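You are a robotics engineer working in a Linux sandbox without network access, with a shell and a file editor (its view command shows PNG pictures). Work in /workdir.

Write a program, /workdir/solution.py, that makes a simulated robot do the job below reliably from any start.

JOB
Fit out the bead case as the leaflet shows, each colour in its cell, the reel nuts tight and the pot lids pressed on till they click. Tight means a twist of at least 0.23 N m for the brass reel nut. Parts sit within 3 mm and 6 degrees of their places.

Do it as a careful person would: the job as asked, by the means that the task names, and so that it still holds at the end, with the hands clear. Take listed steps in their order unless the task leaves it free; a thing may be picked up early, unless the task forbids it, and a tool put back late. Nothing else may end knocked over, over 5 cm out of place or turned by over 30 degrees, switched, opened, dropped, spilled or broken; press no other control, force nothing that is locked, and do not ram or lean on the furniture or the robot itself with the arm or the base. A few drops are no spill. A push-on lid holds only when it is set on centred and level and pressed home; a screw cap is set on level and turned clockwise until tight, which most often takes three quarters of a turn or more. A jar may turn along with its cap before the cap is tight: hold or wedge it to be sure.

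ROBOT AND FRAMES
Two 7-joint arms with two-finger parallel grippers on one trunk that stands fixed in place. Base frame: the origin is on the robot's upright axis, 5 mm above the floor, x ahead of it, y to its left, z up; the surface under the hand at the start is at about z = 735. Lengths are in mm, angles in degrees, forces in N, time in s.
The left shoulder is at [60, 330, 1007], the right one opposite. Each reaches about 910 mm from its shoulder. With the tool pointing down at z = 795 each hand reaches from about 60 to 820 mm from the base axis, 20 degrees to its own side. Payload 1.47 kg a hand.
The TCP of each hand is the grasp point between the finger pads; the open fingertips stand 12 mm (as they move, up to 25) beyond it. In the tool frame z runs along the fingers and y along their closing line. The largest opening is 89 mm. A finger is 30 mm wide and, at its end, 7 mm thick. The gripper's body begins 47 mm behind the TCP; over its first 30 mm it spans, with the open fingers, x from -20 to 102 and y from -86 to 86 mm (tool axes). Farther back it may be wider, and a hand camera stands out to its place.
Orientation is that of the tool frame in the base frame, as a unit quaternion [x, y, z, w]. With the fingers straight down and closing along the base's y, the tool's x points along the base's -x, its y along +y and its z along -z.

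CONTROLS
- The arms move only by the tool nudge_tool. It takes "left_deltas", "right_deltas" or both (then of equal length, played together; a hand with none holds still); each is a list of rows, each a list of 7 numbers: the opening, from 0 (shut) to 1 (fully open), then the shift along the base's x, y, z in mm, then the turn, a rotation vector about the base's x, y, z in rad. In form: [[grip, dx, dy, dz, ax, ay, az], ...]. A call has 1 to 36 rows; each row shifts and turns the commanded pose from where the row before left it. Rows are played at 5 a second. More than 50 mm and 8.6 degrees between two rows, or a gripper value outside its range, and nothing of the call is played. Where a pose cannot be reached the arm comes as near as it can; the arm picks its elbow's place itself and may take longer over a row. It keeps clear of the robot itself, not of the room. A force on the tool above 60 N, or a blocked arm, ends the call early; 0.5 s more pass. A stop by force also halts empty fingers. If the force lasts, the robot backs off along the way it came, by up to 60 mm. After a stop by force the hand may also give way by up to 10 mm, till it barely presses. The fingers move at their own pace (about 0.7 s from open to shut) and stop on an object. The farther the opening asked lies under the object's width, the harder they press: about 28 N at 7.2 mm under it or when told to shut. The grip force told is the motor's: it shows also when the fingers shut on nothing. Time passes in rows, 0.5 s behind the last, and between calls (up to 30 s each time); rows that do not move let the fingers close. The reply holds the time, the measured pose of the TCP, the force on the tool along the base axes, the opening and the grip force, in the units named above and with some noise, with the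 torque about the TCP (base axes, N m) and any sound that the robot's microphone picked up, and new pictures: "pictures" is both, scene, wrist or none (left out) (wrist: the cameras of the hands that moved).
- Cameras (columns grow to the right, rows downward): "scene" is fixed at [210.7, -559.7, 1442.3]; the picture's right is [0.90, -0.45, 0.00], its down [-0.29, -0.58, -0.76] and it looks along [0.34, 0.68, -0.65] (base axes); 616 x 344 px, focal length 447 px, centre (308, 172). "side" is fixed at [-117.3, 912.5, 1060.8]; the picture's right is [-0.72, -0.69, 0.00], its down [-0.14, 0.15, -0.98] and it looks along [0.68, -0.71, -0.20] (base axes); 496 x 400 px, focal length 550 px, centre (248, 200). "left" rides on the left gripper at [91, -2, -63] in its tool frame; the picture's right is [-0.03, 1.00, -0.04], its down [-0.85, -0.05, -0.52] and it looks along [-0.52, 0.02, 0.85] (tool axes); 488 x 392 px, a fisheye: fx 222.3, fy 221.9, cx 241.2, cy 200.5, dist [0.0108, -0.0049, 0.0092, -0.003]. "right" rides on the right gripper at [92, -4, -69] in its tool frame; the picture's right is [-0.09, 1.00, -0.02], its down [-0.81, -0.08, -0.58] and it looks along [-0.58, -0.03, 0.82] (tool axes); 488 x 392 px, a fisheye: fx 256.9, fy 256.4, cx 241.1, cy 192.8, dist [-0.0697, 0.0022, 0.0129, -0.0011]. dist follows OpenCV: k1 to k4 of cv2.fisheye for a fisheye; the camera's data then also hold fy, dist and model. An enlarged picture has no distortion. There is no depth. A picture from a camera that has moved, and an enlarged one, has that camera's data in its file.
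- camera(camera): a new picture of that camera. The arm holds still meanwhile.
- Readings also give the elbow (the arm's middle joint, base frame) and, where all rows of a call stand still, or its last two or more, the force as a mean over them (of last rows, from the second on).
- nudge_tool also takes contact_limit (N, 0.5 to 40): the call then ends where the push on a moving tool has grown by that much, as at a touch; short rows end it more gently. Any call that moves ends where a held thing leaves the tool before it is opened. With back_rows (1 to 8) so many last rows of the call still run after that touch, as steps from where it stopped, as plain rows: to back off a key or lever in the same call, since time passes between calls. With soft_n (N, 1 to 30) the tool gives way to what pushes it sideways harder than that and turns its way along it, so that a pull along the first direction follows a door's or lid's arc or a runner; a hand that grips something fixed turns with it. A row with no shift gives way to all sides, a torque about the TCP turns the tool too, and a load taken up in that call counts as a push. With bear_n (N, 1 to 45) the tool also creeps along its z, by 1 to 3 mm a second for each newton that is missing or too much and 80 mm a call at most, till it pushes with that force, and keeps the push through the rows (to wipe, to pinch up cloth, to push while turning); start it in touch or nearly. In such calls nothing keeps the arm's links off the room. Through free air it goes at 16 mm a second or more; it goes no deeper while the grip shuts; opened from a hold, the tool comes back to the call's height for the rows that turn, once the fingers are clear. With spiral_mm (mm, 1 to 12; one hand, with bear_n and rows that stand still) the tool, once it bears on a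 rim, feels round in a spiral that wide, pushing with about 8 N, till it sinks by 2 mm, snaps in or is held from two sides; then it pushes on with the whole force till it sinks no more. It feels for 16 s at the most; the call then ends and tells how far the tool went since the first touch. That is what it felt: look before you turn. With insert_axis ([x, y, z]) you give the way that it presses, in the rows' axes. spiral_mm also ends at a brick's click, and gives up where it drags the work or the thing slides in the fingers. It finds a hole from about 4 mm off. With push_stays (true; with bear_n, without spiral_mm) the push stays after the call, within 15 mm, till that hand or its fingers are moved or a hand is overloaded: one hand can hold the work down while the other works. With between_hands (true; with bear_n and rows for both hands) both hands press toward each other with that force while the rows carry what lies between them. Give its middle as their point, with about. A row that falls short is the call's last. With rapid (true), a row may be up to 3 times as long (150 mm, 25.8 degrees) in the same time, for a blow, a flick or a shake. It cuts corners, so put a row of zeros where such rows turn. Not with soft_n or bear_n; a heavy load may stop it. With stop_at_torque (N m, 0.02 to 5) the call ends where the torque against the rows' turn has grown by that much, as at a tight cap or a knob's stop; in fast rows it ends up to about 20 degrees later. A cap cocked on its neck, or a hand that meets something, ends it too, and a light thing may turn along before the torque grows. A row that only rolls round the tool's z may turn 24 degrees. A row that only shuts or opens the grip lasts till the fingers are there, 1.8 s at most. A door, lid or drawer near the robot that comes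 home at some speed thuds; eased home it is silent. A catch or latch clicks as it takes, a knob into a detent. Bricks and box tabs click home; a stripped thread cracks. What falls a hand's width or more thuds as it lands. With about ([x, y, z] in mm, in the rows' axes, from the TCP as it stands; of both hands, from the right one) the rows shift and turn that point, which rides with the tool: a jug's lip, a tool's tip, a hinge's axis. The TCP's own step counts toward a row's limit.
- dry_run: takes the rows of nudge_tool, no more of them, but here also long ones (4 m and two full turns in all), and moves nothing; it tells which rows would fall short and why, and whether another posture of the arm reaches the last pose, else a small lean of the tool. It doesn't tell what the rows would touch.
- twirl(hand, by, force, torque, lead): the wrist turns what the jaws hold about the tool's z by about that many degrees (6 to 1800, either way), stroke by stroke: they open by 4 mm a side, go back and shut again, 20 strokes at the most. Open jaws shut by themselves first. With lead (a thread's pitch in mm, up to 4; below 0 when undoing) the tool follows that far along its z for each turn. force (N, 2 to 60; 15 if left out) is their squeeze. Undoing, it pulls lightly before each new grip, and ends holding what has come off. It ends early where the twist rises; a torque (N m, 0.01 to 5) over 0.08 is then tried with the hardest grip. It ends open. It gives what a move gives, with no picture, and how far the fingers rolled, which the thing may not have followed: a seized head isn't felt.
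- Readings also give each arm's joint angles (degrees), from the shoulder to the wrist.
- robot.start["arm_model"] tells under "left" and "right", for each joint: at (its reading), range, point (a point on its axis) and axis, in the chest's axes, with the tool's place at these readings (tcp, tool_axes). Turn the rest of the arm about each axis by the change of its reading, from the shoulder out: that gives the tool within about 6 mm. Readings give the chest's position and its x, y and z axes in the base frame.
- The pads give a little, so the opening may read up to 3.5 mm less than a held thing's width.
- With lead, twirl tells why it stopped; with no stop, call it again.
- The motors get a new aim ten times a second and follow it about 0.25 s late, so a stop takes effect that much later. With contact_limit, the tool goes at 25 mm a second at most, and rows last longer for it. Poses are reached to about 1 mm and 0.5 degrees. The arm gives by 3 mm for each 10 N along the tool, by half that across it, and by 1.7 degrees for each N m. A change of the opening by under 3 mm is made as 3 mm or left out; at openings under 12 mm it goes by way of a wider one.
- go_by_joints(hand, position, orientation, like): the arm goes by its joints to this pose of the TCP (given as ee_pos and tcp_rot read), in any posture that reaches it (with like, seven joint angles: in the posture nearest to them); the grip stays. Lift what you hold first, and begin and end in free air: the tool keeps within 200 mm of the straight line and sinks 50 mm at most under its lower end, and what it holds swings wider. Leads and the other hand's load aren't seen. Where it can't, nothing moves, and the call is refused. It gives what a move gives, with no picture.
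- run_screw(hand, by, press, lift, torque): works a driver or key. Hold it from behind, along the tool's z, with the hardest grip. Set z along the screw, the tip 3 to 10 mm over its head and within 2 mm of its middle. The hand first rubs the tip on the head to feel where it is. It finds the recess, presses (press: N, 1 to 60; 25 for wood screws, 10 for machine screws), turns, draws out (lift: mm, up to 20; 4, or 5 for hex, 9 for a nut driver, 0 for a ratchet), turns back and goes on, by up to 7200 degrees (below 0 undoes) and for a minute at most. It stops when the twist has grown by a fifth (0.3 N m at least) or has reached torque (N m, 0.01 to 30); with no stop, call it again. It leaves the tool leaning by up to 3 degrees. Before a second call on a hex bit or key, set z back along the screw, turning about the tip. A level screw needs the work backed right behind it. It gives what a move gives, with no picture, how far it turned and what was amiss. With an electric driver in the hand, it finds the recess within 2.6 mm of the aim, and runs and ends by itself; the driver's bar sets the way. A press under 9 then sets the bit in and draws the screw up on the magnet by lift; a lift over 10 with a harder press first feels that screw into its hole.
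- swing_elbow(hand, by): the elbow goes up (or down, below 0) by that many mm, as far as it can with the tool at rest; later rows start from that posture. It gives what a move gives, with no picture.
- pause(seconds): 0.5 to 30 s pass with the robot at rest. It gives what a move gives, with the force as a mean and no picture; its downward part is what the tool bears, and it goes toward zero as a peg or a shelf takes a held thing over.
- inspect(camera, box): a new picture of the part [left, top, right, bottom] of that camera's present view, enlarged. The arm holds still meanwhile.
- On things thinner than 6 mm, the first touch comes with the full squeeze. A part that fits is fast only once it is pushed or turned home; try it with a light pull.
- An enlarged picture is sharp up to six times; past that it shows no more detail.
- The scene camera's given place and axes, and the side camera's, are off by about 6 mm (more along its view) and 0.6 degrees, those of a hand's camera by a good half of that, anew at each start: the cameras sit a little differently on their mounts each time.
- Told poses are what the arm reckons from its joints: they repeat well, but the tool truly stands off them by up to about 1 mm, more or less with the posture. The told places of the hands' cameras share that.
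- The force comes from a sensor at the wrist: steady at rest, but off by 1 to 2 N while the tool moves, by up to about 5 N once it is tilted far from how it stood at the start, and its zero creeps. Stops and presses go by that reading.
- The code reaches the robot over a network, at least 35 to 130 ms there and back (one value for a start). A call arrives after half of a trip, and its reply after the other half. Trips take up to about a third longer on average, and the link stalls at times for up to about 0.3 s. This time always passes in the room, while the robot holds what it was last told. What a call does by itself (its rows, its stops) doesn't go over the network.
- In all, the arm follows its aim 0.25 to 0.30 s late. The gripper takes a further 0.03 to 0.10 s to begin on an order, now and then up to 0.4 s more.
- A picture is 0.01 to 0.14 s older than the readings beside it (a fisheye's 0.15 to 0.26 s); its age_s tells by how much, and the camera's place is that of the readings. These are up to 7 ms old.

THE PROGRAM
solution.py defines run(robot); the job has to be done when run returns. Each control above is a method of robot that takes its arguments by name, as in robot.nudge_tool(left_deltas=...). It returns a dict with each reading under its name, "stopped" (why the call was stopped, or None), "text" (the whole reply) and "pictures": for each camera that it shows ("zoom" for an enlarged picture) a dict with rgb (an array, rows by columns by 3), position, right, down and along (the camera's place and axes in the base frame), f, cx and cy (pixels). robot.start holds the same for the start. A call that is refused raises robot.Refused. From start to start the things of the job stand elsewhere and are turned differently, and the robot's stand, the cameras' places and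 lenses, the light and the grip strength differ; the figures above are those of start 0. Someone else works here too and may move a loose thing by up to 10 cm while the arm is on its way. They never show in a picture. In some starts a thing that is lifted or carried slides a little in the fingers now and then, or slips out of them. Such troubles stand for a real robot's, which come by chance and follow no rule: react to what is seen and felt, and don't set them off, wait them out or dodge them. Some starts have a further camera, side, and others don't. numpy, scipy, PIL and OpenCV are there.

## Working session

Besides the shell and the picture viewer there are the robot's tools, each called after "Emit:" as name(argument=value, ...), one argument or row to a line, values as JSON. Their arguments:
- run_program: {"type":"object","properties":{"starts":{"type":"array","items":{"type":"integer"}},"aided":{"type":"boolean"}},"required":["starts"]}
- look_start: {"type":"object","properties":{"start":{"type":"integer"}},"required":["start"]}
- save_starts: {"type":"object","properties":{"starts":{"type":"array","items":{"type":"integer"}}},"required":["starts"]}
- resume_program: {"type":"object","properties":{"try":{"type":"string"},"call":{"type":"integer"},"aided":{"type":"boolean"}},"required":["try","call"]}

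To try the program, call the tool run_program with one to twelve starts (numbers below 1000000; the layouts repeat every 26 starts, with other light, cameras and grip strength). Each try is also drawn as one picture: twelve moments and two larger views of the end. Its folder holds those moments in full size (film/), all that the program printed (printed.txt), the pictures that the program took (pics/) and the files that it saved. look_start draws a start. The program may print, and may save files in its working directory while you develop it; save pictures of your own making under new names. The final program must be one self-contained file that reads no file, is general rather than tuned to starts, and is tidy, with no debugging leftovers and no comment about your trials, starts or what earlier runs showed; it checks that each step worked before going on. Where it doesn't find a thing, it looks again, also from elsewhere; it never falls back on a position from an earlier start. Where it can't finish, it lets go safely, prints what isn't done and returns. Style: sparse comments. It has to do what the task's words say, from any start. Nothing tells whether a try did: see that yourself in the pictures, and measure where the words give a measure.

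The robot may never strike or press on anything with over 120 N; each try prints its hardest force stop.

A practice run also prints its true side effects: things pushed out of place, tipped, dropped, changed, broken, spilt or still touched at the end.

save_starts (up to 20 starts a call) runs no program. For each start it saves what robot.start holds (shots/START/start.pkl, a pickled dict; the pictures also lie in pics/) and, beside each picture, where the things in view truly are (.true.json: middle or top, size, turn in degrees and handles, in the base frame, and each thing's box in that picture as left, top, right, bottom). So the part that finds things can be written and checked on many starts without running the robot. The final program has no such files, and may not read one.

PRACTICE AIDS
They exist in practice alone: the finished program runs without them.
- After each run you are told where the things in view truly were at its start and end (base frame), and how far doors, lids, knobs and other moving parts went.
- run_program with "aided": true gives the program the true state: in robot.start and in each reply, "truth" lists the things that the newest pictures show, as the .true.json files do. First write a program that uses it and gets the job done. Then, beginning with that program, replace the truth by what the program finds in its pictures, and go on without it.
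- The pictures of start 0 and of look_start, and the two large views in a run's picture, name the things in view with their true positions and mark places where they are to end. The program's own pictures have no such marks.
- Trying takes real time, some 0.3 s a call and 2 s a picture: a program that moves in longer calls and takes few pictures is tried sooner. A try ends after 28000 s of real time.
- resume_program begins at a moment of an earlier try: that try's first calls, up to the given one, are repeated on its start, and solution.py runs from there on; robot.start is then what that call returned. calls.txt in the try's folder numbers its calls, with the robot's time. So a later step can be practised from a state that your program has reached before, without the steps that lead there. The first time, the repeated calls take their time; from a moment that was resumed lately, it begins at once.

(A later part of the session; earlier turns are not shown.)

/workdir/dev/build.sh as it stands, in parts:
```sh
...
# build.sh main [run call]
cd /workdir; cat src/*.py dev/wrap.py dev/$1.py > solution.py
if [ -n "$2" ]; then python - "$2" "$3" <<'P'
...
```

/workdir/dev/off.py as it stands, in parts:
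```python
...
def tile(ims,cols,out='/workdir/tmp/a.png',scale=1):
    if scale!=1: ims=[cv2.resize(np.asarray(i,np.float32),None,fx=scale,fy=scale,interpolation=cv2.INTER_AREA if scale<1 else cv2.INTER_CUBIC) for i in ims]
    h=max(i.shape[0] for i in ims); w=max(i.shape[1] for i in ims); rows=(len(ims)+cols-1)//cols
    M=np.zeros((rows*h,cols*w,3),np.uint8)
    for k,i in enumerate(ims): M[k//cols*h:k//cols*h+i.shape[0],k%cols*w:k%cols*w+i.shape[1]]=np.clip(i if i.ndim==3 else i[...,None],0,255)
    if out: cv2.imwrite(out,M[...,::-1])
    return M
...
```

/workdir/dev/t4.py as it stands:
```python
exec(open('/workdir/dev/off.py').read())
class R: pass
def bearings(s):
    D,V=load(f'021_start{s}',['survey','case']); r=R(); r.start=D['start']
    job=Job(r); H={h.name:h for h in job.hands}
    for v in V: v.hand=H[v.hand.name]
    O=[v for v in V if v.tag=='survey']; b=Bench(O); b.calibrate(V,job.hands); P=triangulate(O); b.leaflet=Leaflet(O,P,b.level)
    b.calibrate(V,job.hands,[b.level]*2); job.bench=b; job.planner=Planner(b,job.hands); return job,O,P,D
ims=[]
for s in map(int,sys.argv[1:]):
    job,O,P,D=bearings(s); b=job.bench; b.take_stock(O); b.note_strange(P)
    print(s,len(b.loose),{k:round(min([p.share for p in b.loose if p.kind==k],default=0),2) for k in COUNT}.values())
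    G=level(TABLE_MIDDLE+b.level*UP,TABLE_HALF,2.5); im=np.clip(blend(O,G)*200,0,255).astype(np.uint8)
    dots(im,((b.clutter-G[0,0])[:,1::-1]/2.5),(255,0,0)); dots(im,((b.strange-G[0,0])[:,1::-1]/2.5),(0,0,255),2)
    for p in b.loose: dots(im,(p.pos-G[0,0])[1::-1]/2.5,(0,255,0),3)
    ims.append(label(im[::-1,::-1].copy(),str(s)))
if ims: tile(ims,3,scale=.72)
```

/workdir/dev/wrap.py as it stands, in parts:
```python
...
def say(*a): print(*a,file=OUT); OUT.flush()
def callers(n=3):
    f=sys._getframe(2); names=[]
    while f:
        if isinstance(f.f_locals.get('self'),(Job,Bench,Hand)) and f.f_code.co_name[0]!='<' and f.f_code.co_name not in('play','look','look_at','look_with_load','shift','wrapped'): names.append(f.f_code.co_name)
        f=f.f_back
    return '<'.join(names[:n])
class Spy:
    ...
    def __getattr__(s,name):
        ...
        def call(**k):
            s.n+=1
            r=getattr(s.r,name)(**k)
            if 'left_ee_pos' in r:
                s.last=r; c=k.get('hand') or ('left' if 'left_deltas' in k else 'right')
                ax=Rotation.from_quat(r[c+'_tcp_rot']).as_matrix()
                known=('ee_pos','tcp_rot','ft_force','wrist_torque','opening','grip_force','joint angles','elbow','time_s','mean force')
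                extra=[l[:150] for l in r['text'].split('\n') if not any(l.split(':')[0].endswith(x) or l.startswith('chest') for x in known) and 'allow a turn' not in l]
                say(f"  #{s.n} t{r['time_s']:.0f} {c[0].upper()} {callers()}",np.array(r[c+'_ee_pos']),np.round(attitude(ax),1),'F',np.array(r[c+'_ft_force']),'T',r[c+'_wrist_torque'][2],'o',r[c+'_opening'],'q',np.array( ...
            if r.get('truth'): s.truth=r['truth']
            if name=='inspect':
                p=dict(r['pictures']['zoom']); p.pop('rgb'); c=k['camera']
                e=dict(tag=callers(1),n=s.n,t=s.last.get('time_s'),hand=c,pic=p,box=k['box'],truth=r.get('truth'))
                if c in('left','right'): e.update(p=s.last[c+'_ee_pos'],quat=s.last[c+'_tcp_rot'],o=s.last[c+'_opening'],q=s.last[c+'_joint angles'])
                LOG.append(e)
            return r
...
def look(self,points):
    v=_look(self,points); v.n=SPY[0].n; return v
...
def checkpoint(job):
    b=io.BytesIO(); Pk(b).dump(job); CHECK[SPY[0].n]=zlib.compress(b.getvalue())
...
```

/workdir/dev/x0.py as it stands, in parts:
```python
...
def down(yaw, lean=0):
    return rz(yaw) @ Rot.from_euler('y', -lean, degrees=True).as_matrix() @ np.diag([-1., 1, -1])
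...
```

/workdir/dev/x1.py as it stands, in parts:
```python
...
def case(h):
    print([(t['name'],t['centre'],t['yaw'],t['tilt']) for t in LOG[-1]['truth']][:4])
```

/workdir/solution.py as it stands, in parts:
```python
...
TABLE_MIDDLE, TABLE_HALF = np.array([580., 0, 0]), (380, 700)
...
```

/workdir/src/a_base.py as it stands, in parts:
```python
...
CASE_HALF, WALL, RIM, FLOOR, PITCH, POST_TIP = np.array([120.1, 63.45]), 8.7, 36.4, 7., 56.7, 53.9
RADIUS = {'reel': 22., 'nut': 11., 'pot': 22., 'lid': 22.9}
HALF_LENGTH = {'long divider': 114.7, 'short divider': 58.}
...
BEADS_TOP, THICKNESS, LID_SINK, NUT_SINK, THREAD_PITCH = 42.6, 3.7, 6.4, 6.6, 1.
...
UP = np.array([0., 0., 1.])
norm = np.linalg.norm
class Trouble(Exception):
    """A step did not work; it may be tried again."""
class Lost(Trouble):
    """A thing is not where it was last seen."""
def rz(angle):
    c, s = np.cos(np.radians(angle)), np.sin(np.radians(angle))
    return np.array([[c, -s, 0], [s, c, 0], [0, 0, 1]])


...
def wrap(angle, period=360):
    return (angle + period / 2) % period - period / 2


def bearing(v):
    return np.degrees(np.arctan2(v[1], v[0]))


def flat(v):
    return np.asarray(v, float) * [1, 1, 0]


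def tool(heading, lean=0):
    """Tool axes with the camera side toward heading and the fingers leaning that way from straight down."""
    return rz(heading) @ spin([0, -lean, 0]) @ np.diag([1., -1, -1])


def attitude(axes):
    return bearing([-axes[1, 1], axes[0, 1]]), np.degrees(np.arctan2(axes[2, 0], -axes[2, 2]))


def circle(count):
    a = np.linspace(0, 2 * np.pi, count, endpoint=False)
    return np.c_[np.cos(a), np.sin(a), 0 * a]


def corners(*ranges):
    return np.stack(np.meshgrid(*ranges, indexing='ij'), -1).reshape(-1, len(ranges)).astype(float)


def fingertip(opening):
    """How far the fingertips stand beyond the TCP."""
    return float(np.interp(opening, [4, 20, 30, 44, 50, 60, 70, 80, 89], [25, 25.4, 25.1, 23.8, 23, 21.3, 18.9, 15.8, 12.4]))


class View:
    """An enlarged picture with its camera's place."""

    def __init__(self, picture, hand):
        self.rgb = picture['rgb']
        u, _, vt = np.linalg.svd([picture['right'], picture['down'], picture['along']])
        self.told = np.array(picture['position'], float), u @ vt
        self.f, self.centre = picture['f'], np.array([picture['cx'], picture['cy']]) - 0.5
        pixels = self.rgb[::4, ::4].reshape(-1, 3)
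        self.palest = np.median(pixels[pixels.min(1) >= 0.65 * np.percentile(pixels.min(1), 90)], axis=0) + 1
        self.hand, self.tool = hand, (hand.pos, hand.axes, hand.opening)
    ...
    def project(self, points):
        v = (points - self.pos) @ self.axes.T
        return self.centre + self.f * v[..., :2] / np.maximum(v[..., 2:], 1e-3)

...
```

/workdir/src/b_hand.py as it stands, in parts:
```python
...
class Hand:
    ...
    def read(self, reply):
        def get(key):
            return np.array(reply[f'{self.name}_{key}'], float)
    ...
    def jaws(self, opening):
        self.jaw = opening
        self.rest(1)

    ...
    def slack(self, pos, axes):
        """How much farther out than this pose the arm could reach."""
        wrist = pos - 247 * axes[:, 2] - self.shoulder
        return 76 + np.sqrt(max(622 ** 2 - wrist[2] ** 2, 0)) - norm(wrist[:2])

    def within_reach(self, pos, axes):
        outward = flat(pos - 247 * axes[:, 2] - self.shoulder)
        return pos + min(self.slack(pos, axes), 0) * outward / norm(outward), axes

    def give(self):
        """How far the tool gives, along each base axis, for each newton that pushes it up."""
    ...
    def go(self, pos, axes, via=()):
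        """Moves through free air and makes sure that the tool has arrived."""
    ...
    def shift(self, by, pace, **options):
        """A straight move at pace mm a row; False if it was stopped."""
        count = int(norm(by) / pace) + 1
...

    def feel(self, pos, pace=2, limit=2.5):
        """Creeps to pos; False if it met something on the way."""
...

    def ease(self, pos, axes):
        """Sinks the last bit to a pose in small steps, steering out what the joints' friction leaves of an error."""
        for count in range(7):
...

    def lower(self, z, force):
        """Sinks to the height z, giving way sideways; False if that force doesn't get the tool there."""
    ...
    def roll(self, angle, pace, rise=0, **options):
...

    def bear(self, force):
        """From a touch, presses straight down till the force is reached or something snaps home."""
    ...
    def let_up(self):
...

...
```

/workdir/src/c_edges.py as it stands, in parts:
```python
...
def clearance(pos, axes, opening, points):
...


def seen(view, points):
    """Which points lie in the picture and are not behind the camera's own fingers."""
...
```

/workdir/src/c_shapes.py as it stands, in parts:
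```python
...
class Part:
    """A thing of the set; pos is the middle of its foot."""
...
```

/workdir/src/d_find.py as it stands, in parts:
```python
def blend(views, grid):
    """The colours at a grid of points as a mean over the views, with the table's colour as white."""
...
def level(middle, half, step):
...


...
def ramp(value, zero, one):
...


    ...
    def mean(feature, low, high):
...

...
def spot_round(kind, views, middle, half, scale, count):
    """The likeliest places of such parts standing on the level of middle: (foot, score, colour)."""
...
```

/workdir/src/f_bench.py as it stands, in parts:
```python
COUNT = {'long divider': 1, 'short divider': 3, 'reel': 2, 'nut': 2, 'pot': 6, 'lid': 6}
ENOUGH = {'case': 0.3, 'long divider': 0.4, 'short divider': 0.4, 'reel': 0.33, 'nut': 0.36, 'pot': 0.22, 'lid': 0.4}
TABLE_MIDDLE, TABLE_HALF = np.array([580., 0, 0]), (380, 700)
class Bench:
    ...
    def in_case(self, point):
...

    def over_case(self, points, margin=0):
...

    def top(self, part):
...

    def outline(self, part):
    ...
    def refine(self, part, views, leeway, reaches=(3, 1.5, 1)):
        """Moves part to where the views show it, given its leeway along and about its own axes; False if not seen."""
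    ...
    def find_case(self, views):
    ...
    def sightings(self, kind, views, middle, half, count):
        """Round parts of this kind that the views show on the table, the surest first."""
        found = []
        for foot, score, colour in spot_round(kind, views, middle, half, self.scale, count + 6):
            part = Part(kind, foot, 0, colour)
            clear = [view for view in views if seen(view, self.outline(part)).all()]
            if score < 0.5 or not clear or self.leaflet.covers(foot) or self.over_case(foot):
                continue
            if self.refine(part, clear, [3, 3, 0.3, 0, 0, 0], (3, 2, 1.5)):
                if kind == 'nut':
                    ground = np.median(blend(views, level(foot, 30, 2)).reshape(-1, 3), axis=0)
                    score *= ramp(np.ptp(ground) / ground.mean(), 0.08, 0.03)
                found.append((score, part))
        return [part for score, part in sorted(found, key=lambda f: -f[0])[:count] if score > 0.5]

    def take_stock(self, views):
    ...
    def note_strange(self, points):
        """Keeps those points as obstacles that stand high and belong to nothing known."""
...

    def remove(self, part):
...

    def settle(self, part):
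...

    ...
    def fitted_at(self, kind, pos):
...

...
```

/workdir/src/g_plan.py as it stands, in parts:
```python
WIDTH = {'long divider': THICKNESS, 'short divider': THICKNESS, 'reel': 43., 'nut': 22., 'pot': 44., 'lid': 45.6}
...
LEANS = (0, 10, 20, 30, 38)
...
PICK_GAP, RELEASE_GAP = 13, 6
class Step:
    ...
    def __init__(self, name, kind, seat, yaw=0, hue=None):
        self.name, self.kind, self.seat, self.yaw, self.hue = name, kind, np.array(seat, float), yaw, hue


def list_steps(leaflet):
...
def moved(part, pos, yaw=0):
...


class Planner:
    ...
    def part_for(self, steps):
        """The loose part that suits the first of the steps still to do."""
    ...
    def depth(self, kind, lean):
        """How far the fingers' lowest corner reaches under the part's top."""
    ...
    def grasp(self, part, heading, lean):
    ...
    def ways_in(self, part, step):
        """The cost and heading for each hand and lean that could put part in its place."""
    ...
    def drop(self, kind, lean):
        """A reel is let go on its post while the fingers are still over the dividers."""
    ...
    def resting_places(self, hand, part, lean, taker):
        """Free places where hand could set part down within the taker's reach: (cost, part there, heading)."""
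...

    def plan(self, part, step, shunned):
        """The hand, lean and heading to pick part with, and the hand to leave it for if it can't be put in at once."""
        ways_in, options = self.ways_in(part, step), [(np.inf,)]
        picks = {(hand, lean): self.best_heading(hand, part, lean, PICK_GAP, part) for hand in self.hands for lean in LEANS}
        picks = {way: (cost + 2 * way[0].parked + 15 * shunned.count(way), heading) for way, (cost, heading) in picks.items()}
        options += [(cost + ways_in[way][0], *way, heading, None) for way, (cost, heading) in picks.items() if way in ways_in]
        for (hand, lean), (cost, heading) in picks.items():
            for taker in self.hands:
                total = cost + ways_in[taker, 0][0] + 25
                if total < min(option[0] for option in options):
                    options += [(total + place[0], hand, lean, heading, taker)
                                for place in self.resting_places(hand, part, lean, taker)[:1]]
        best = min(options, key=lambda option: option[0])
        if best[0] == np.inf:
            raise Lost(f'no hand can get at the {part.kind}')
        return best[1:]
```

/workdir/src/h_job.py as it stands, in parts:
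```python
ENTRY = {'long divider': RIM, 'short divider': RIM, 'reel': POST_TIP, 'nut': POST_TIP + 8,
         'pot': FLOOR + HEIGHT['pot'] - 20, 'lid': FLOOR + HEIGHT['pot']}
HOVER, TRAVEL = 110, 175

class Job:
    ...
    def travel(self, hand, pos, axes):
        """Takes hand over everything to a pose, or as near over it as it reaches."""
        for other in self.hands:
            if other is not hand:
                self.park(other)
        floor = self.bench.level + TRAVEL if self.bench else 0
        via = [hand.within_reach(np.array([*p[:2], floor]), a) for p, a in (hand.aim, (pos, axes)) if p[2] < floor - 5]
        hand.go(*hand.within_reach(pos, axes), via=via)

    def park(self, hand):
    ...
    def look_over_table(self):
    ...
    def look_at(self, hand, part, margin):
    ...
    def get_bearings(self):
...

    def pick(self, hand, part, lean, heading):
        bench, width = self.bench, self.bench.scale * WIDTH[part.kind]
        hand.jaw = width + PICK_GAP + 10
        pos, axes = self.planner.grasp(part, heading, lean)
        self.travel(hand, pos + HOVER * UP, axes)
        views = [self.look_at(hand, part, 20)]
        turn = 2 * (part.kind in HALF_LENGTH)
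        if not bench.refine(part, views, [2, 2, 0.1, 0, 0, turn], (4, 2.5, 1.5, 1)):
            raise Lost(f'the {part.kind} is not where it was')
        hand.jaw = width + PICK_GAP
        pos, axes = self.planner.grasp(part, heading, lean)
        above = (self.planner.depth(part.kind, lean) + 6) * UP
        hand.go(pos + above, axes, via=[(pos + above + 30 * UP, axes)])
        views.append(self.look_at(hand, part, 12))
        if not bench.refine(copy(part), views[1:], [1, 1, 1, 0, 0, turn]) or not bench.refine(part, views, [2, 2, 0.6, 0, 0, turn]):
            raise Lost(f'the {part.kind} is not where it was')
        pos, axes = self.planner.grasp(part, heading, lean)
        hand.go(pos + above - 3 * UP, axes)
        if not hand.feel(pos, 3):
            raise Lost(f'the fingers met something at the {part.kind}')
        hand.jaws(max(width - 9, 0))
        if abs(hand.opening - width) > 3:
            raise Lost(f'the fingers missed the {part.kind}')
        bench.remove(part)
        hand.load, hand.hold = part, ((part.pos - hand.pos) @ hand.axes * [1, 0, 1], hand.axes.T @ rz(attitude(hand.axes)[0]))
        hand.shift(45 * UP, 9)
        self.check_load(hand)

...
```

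View /workdir/tmp/a.png

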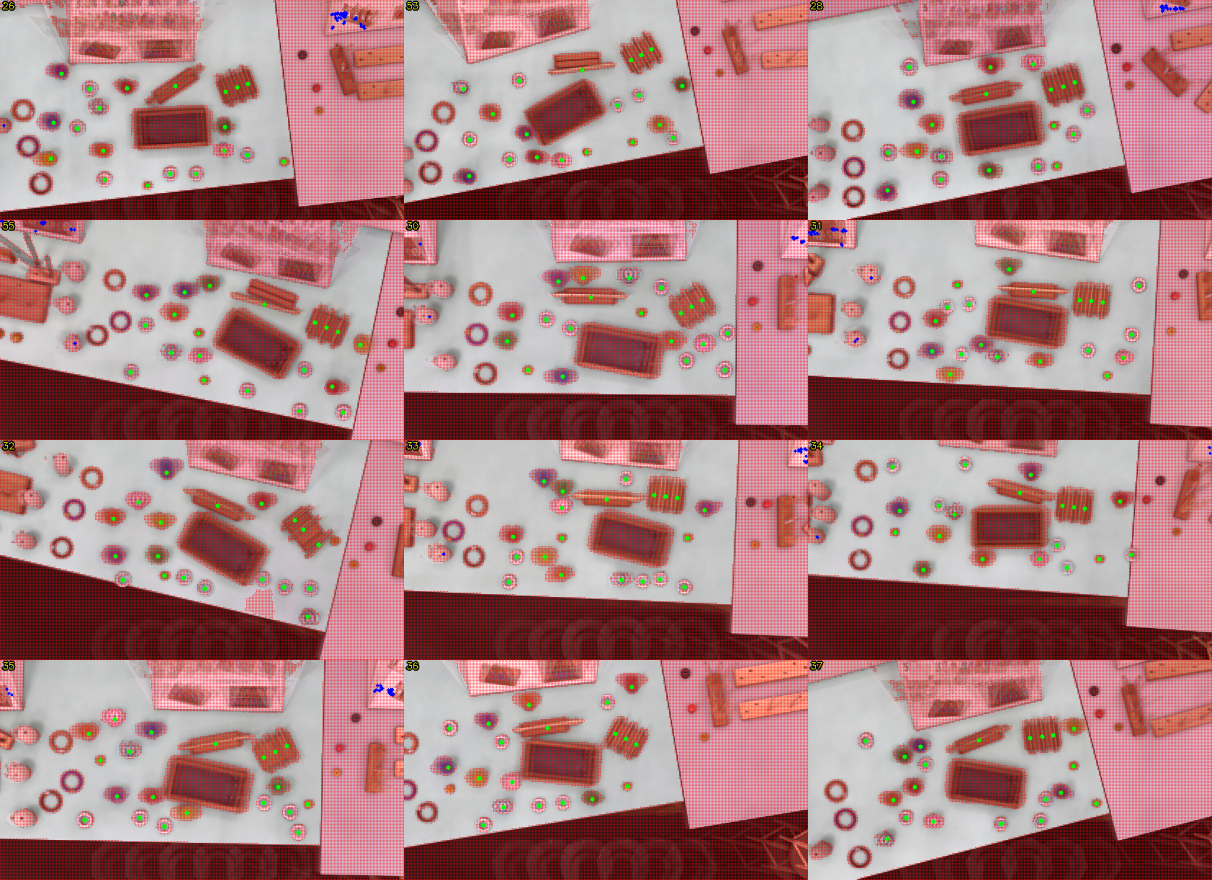

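```bash
cd /workdir; cat > tmp/n.py <<'P'
import sys; A=sys.argv[1:]; sys.argv[1:]=[]
exec(open('/workdir/dev/t4.py').read())
ims=[]
for s in A:
    job,O,P,D=bearings(s); b=job.bench; print(s,end=' ')
    for foot,score,colour in spot_round('nut',O,TABLE_MIDDLE+b.level*UP,TABLE_HALF,b.scale,5):
        part=Part('nut',foot,0,colour); clear=[v for v in O if seen(v,b.outline(part)).all()]
        if not clear: continue
        b.refine(part,clear,[3,3,.3,0,0,0],(3,2,1.5)); g=np.median(blend(O,level(foot,30,2)).reshape(-1,3),axis=0)
        print(foot[:2].round(),f'{score:.2f} sh{part.share:.2f} g{np.ptp(g)/g.mean():.2f}',end=' | ')
        v=min(clear,key=lambda v:norm(v.pos-foot)); c=v.project(foot); im=cv2.getRectSubPix(v.rgb,(70,70),tuple(map(float,c))); ims.append(im)
    print()
tile(ims,10,scale=1.5)
P
python tmp/n.py 32 36 55 26
```

```text
32 [489. 130.] 0.91 sh0.40 g0.00 | [ 609. -459.] 0.91 sh0.38 g0.06 | [ 528. -524.] 0.90 sh0.56 g0.11 | [ 470. -145.] 0.48 sh0.10 g0.29 | [749.  18.] 0.46 sh0.13 g0.27 | 
36 [522. -74.] 0.92 sh0.53 g0.01 | [512. 538.] 0.91 sh0.32 g0.01 | [ 691. -340.] 0.87 sh0.49 g0.11 | [551. 444.] 0.56 sh0.30 g0.44 | [558. 272.] 0.49 sh0.13 g0.29 | 
55 [568.  11.] 0.90 sh0.42 g0.00 | [405.  -8.] 0.88 sh0.45 g0.00 | [ 446. -616.] 0.87 sh0.62 g0.12 | [564. 700.] 0.76 sh0.15 g0.02 | [551. 641.] 0.59 sh0.13 g0.02 | 
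26 [ 399. -285.] 0.94 sh0.48 g0.01 | [ 575. -405.] 0.93 sh0.63 g0.09 | [318. 188.] 0.87 sh0.53 g0.01 | [884. 282.] 0.68 sh0.17 g0.22 | [938. 322.] 0.53 sh0.06 g0.10 | 
```

View /workdir/tmp/a.png

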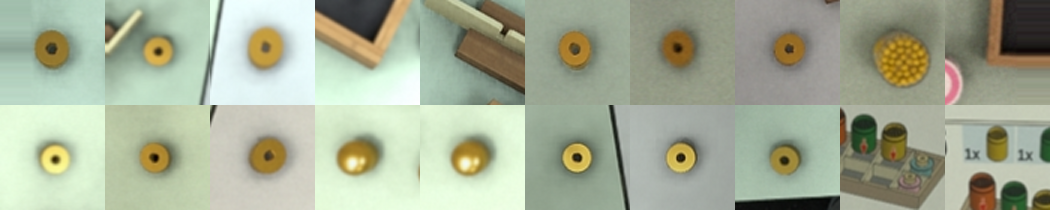

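```bash
cd /workdir; python - <<'P'
s=open('src/f_bench.py').read()
s=s.replace("""                    ground = np.median(blend(views, level(foot, 30, 2)).reshape(-1, 3), axis=0)
                    score *= ramp(np.ptp(ground) / ground.mean(), 0.08, 0.03)
                found.append((score, part))
        return [part for score, part in sorted(found, key=lambda f: -f[0])[:count] if score > 0.5]
""","""                    own_table = np.ptp(blend(views, level(foot, 30, 2)), axis=2) < 0.04
                    score *= ramp(own_table.mean(), 0.1, 0.25)
                found.append((score, part))
        return [part for score, part in sorted(found, key=lambda f: -f[0] - f[1].share / 2) if score > 0.5][:count]
""").replace("'nut': 0.36, 'pot': 0.22","'nut': 0.25, 'pot': 0.19")
open('src/f_bench.py','w').write(s)

s=open('src/g_plan.py').read()
s=s.replace("""np.array(seat, float), yaw, hue
""","""np.array(seat, float), yaw, hue
        self.part, self.hand, self.tried = None, None, []
""")
s+='''
    def braces(self, nut):
        """Ways to screw a nut down, the best first: (turning hand, holding hand, point on the rim, its tool's axes)."""
        bench, ways = self.bench, []
        grip, obstacles = self.grasp(nut, 0, 0)[0], bench.obstacles(bench.case)
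        obstacles = np.vstack([obstacles[~bench.over_case(obstacles)], bench.strange])
        sweep = grip + np.vstack([radius * circle(36) + z * UP for radius, z in (
            (45, 0), (80, 35), (116, 45), (116, 90), (116, 130), (80, 190), (80, 250), (0, 0), (60, 90))])
        (x, y), along = CASE_HALF - WALL / 2, np.linspace(-1, 0, 4)
        rim = bench.in_case(np.vstack([corners(along * x, [-y, y], [RIM]), [-x, 0, RIM]]))
        for turner, holder in (self.hands, self.hands[::-1]):
            if turner.slack(grip + 30 * UP, tool(0)) > 0:
                arm = cKDTree(np.linspace(grip + 260 * UP, turner.shoulder + 150 * UP, 20))
                for k, twist, lean in corners(range(len(rim)), range(-90, 91, 30), (35, 45, 55)):
                    point = rim[int(k)]
                    axes = tool(bearing(point - holder.shoulder) + twist, lean)
                    pos = touching(point, axes)
                    apart = arm.query(np.linspace(pos - 247 * axes[:, 2], holder.shoulder + 150 * UP, 10))[0].min()
                    room = min(clearance(pos, axes, 0, sweep), 5 * clearance(pos, axes, 0, obstacles))
                    if room > 15 and 0 < holder.slack(pos + 60 * UP, axes) < 450:
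                        cost = (max(60 - room, 0) + max(330 - apart, 0) / 3 + lean / 2 + abs(twist) / 6 +
                                max(holder.slack(pos, axes) - 350, 0) / 5)
                        ways.append((cost, turner, holder, point, axes))
        return [way[1:] for way in sorted(ways, key=lambda way: way[0])]
'''
open('src/g_plan.py','w').write(s)

s=open('src/a_base.py').read()
s=s.replace('''

class View:''','''

def touching(point, axes):
    """Where the TCP is when the shut fingers rest on a point."""
    return point - axes @ [-13 * (axes[2, 0] > 0.05), 0, fingertip(0)]


class View:''')
open('src/a_base.py','w').write(s)

s=open('src/h_job.py').read()
s=s.replace("HOVER, TRAVEL = 110, 175","HOVER, TRAVEL, CARRY = 100, 175, 88\nSEARCH = np.vstack([0 * UP, circle(6), 1.9 * circle(10)])")
s=s.replace("""        floor = self.bench.level + TRAVEL if self.bench else 0
""","""        floor = self.bench.level + (CARRY - hand.axes[2] @ hand.hold[0] if hand.load else TRAVEL) if self.bench else 0
""")
a=s.index("    def pick(")
s=s[:a]+'''    def grip(self, hand, part, lean, heading):
        """Looks at part from two heights and shuts the fingers on it."""
        bench, width = self.bench, self.bench.scale * WIDTH[part.kind]
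        hand.jaw = width + PICK_GAP + 10
        pos, axes = self.planner.grasp(part, heading, lean)
        self.travel(hand, pos + HOVER * UP, axes)
        views = [self.look_at(hand, part, 20)]
        turn = 2 * (part.kind in HALF_LENGTH)
        if not bench.refine(part, views, [2, 2, 0.1, 0, 0, turn], (4, 2.5, 1.5, 1)):
            raise Lost(f'the {part.kind} is not where it was')
        hand.jaw = width + PICK_GAP
        pos, axes = self.planner.grasp(part, heading, lean)
        above = (self.planner.depth(part.kind, lean) + 7) * UP
        hand.go(pos + above, axes, via=[(pos + above + 30 * UP, axes)])
        views.append(self.look_at(hand, part, 12))
        if not bench.refine(copy(part), views[1:], [1, 1, 1, 0, 0, turn]) or not bench.refine(part, views, [2, 2, 0.6, 0, 0, turn]):
            raise Lost(f'the {part.kind} is not where it was')
        pos, axes = self.planner.grasp(part, heading, lean)
        hand.ease(pos + above - 5 * UP, axes)
        if not hand.lower(pos[2], 2):
            raise Lost(f'the fingers met something at the {part.kind}')
        hand.jaws(max(width - 9, 0))
        if abs(hand.opening - width) > 3:
            raise Lost(f'the fingers missed the {part.kind}')

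    def pick(self, hand, part, lean, heading):
        self.grip(hand, part, lean, heading)
        self.bench.remove(part)
        hand.load, hand.load_width = part, hand.opening
        hand.hold = (part.pos - hand.pos) @ hand.axes * [1, 0, 1], hand.axes.T @ rz(attitude(hand.axes)[0])
        hand.shift(36 * UP, 9)

    def see_load(self, hand, view):
        """Measures how the load sits in the fingers."""
        part, (pos, axes, _) = hand.load, view.tool
        part.pos, part.axes = pos + axes @ hand.hold[0], axes @ hand.hold[1]
        slid = copy(part)
        found = self.bench.refine(part, [view], [2, 0.5, 0.1, 0, 0, 0])
        if self.bench.refine(slid, [view], [5, 0.5, 5, 0, 8, 0], (8, 6, 4, 2, 1)) and slid.share > part.share + 0.12:
            part.pos, part.axes = slid.pos, slid.axes
        elif not found:
            raise Trouble(f'the {part.kind} has shifted in the fingers')
        hand.hold = (part.pos - pos) @ axes, axes.T @ part.axes

    def holding_at(self, hand, there, heading):
        """The tool's pose that holds its load where there stands."""
        if there.kind in HALF_LENGTH:
            heading += wrap(bearing(there.axes[:, 0]) - heading, 180)
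        axes = rz(heading) @ hand.hold[1].T
        return there.pos - axes @ hand.hold[0], axes

    def let_go(self, hand):
        hand.let_up()
        part, hand.load = hand.load, None
        part.pos, part.axes = hand.pos + hand.axes @ hand.hold[0], hand.axes @ hand.hold[1]
        self.withdraw(hand)
        return part

    def withdraw(self, hand):
        hand.let_up()
        if hand.jaw < hand.opening - 2:
            hand.jaws(max(hand.opening + RELEASE_GAP, 13))
        hand.shift(35 * UP, 9)

    def set_down(self, hand, taker):
        lean = round(attitude(hand.axes)[1])
        for _, there, heading in self.planner.resting_places(hand, hand.load, lean, taker):
            pos, axes = self.holding_at(hand, there, heading)
            self.travel(hand, pos + CARRY * UP, axes)
            hand.go(pos + 60 * UP, axes)
            if hand.feel(pos + 8 * UP, 5):
                hand.feel(pos - 8 * UP, 1, 2)
                part = self.let_go(hand)
                self.bench.loose.append(moved(part, [*part.pos[:2], self.bench.level], bearing(part.axes[:, 0])))
                return
            hand.shift(30 * UP, 10)
        raise Trouble(f'there is no free place for the {hand.load.kind}')

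    def look_with_load(self, hand, there, margin):
        load = moved(hand.load, hand.pos + hand.axes @ hand.hold[0], attitude(hand.axes)[0])
        rim = self.bench.outline(load)
        rim = rim[(rim - hand.pos) @ hand.axes[:, 0] > -30]
        around = self.bench.outline(there)[::3]
        return hand.look(np.vstack([rim + 6 * out for out in circle(8)] + [around + margin * out for out in circle(8)]))

    def line_up(self, hand, step):
        """Brings the load just over its place; gives the tool's pose for having it home."""
        bench, part = self.bench, hand.load
        lean = min(LEANS, key=lambda a: abs(a - attitude(hand.axes)[1]))
        for _ in range(3):
            cost, heading = self.planner.ways_in(part, step).get((hand, lean), (np.inf, 0))
            if cost == np.inf:
                raise Trouble(f'the {hand.name} hand can no longer reach the place')
            goal = self.planner.goal(part, step)
            if part.kind == 'nut':
                heading = bearing(goal.pos - hand.shoulder) + 130
            pos, axes = self.holding_at(hand, goal, heading)
            self.travel(hand, pos + (CARRY + 15 - bench.scale * step.seat[2]) * UP, axes)
            views = [self.look_with_load(hand, goal, 110 if part.kind in RADIUS else 75)]
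            self.see_load(hand, views[0])
            bench.find_case(views)
            if norm(self.planner.goal(part, step).pos - goal.pos) < 12:
                break
        pos, axes = self.holding_at(hand, self.aim_for(part, step), heading)
        above = (bench.scale * (ENTRY[part.kind] - step.seat[2]) + 8) * UP
        hand.go(pos + above, axes, via=[(pos + above + 25 * UP, axes)])
        views.append(self.look_with_load(hand, goal, 60))
        self.see_load(hand, views[1])
        if not bench.refine(copy(bench.case), views[1:], [1, 1, 1, 0, 0, 0.3]):
            raise Trouble('the case has moved')
        bench.find_case(views)
        return self.holding_at(hand, self.aim_for(part, step), heading)

    def aim_for(self, part, step):
        goal = self.planner.goal(part, step)
        if part.kind == 'lid':
            goal.pos[:2] = self.bench.fitted_at('pot', goal.pos).pos[:2]
        return goal

    def put_in(self, hand, step):
        """Lowers the load into its place; where it is held up, it tries the spots round about."""
        kind, scale = step.kind, self.bench.scale
        home, axes = self.line_up(hand, step)
        height = scale * (ENTRY[kind] - step.seat[2]) + 2
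        deepest = self.planner.drop(kind, attitude(axes)[1])
        enough = deepest + 3
        if kind == 'nut':
            height = scale * (POST_TIP - step.seat[2]) + 2
            deepest, enough = height - NUT_SINK - 5, height - NUT_SINK + 0.5
        hand.snapped = False
        for offset in SEARCH * (1 if kind == 'nut' else 1.4):
            hand.ease(home + offset @ rz(attitude(axes)[0]).T + height * UP, axes)
            hand.lower(home[2] + deepest, 3 if kind in ('nut', 'lid') else 6)
            if hand.pos[2] < home[2] + enough:
                break
            hand.let_up()
            height = hand.pos[2] - home[2] + 1
            hand.shift(5 * UP, 5)
        else:
            hand.shift(45 * UP, 8)
            raise Trouble(f'the {kind} does not go in')
        if kind == 'nut':
            hand.roll(-270, 23, -THREAD_PITCH)
        step.part, step.hand = self.let_go(hand), hand

    def rest_on(self, hand, point, axes, force):
        """Sets the shut fingers on a point and bears down."""
        pos, hand.jaw = touching(point, axes), 0
        hand.go(pos + 8 * UP, axes, via=[(pos + 25 * UP, axes)])
        hand.ease(pos + 3 * UP, axes)
        if hand.shift(-12 * UP, 1, contact_limit=2):
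            raise Trouble('the fingers found nothing to press on')
        hand.bear(force)

    def press_on(self, hand, point, force):
        heading = attitude(hand.axes)[0]
        axes = next((axes for axes in [tool(heading)] + [tool(bearing(point - hand.shoulder), lean) for lean in LEANS]
                     if hand.slack(point + 50 * UP, axes) > 0), tool(heading))
        self.rest_on(hand, point, axes, force)
        self.withdraw(hand)

    def off_seat(self, step):
        """Looks at a part that has been let go in its place; gives how far it is from sitting right."""
        bench, hand, part = self.bench, step.hand, step.part
        goal = self.planner.goal(part, step)
        heading = bearing(goal.pos - hand.shoulder) if hand.parked else attitude(hand.axes)[0]
        if part.kind in HALF_LENGTH:
            heading = min(bearing(goal.axes[:, 0]) + [-90, 90], key=lambda a: abs(hand.twist(goal.pos, a)))
        hand.jaw = 70
        self.travel(hand, np.array([*goal.pos[:2], bench.level + 125]), tool(heading))
        views = [self.look_at(hand, goal, 60)]
        bench.find_case(views)
        goal = self.planner.goal(part, step)
        leeway = {'reel': [0.5, 0.5, 3, 0, 0, 0], 'nut': [0.3, 0.3, 3, 0, 0, 0], 'pot': [2, 2, 0, 0, 0, 0],
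                  'lid': [2, 2, 0.5, 2, 2, 0]}.get(part.kind, [0.3, 0.3, 3, 0, 2, 0])
        tries = [moved(goal, goal.pos + rise * UP, bearing(goal.axes[:, 0]))
                 for rise in range(0, {'reel': 45, 'nut': 10, 'pot': 1, 'lid': 1}.get(part.kind, 30), 4)]
        tries = [there for there in tries if bench.refine(there, views, leeway)]
        if not tries:
            raise Lost(f'the {part.kind} is not in its place')
        step.part = max(tries, key=lambda there: there.share - norm(there.pos - goal.pos) / 100)
        return norm(bench.outline(step.part) - bench.outline(goal), axis=1).max()

    def make_fast(self, step):
        """Sees to it that a part sits right, and screws or presses it home."""
        bench, off = self.bench, self.off_seat(step)
        if step.kind == 'nut':
            self.screw_down(step)
        elif step.kind == 'lid':
            self.press_on(step.hand, bench.top(step.part), 52)
            if not step.hand.snapped:
                raise Trouble('the lid has not clicked')
        elif off < 2.6:
            return
        elif step.kind in HALF_LENGTH:
            self.press_on(step.hand, bench.top(step.part), 15)
        if self.off_seat(step) > 2.8:
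            raise Trouble(f'the {step.kind} does not sit in its place')

    def screw_down(self, step):
        """One hand holds the case while the other turns the nut, stroke by stroke, till it is tight."""
        braces = self.planner.braces(step.part)
        if not braces:
            raise Trouble('no hand can hold the case')
        hand, holder, point, axes = braces[0]
        step.hand, outward = hand, bearing(step.part.pos - hand.shoulder)
        self.grip(hand, step.part, 0, outward + 135)
        holder.jaw, pos = 0, touching(point, axes)
        holder.go(pos + 45 * UP, axes, via=[(pos + 80 * UP - 100 * axes[:, 2], axes)])
        self.rest_on(holder, point, axes, 12)
        start, turned, width = hand.pos, 0, hand.opening
        lowest = self.planner.grasp(self.planner.goal(step.part, step), 0, 0)[0][2]
        while turned < 11 * 360:
            hand.shift(-3 * hand.give(), 3)
            stroke = 140 + hand.twist(hand.pos, attitude(hand.axes)[0])
            if not hand.roll(-stroke, 23, -THREAD_PITCH * stroke / 360, stop_at_torque=0.14):
                break
            turned += stroke
            hand.let_up()
            hand.jaws(width + 11)
            hand.aim = hand.pos, hand.axes
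            hand.roll(275, 23)
            hand.go(np.array([*start[:2], max(start[2] - THREAD_PITCH * turned / 360, lowest) + 0.5]), tool(outward + 138))
            hand.jaws(width - 9)
        else:
            raise Trouble('the nut does not come tight')
        holder.bear(12)
        self.tighten(hand)
        self.withdraw(hand)
        self.withdraw(holder)
        holder.go(pos + 80 * UP - 100 * axes[:, 2], axes)

    def tighten(self, hand):
        for _ in range(24):
            hand.roll(-2, 3)
            if hand.torque[2] > 0.34:
                break

    def do_step(self):
        step = self.steps[0]
        for _ in range(3):
            if step.part is None:
                part = self.planner.part_for(self.steps)
                hand, lean, heading, taker = self.planner.plan(part, step)
                step.tried.append((hand, lean))
                self.pick(hand, part, lean, heading)
                self.set_down(hand, taker) if taker else self.put_in(hand, step)
        if step.part is None:
            raise Trouble('the part does not get within reach')
        self.make_fast(step)
        self.bench.settle(step.part)
        self.steps.pop(0)

    def recover(self, trouble):
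        for hand in self.hands:
            if hand.load:
                self.set_down(hand, hand)
            elif not hand.parked:
                self.withdraw(hand)
        if isinstance(trouble, Lost):
            views = self.look_over_table()
            self.bench.find_case(views)
            self.bench.take_stock(views)
'''
s=s.replace("""        via = [hand.within_reach(np.array([*p[:2], floor]), a) for p, a in (hand.aim, (pos, axes)) if p[2] < floor - 5]
""","""        if norm(flat(pos - hand.pos)) < 50:
            floor = min(floor, max(pos[2], hand.pos[2]))
        via = [hand.within_reach(np.array([*p[:2], floor]), a) for p, a in (hand.aim, (pos, axes)) if p[2] < floor - 5]
""")
open('src/h_job.py','w').write(s)
s=open('src/g_plan.py').read()
s=s.replace("def plan(self, part, step, shunned):","def plan(self, part, step):").replace("15 * shunned.count(way)","15 * max(step.tried.count(way) - 1, 0)")
open('src/g_plan.py','w').write(s)

s=open('dev/wrap.py').read()
s=s.replace("'o',r[c+'_opening'],","'o',r[c+'_opening'],*(['g',r[c+'_grip_force']] if 'jaws' in callers() else []),")
open('dev/wrap.py','w').write(s)
P
cat > dev/m1.py <<'P'
def main(job):
    if job.steps is None:
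        job.get_bearings(); b=job.bench
        say('case',b.case.pos,bearing(b.case.axes[:,0]),b.scale,[h.mount for h in job.hands])
        say([(p.kind,p.pos.round()) for p in b.loose])
    fails=0
    while job.steps and fails<3:
        checkpoint(job); say('STEP',job.steps[0].name,SPY[0].n)
        try: job.do_step(); fails=0
        except Trouble as e:
            say('TROUBLE',e); print(SPY[0].n,job.steps[0].name,e); fails+=1
            job.recover(e)
            if fails==2:
                st=job.steps.pop(0); fails=0
                if st.part: job.bench.settle(st.part)
                else: job.bench.settle(job.planner.goal(Part(st.kind,UP),st))
    for h in job.hands: job.park(h)
    print('left',len(job.steps),'t',SPY[0].last['time_s'])
P
cat > tmp/b.py <<'P'
import sys; A=sys.argv[1:]; sys.argv[1:]=[]
exec(open('/workdir/dev/t4.py').read())
for s in A:
    job,O,P,D=bearings(s); b=job.bench; b.take_stock(O); b.note_strange(P); print(s,len(b.loose),end=' '); steps=list_steps(b.leaflet)
    for p in list(b.loose):
        if p.kind not in('pot','lid'): b.remove(p)
    for st in steps[6:8]:
        t0=time.time(); W=job.planner.braces(job.planner.goal(Part('nut',UP),st)); 
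        if W: t,h,p,a=W[0]; print(len(W),t.name,((p-b.case.pos)@b.case.axes)[:2].round(),np.round(attitude(a)),round(time.time()-t0,1),end=' | ')
        else: print('NONE',end=' | ')
    print()
P
python tmp/b.py 26 53 28 55 32 34 36; dev/build.sh m1
```

```text
26 20 87 left [-115.  -59.] [62. 45.] 0.3 | 71 left [-115.   59.] [68. 45.] 0.2 | 
53 20 28 left [-112.  -57.] [53. 55.] 0.2 | 69 right [-112.   57.] [-37.  45.] 0.3 | 
28 20 122 right [-122.   62.] [-19.  45.] 0.3 | 102 right [-122.   62.] [-49.  35.] 0.3 | 
55 20 62 right [-120.  -61.] [-40.  35.] 0.1 | 50 right [-120.   61.] [-68.  45.] 0.2 | 
32 20 62 right [-125.  -64.] [-26.  35.] 0.1 | 64 right [-125.  -64.] [-56.  45.] 0.3 | 
34 20 53 right [-113.  -57.] [-52.  45.] 0.1 | 41 right [-113.   57.] [-48.  45.] 0.1 | 
36 20 65 right [-115.  -59.] [-36.  45.] 0.3 | 46 right [-115.   59.] [-66.  45.] 0.3 | 
```

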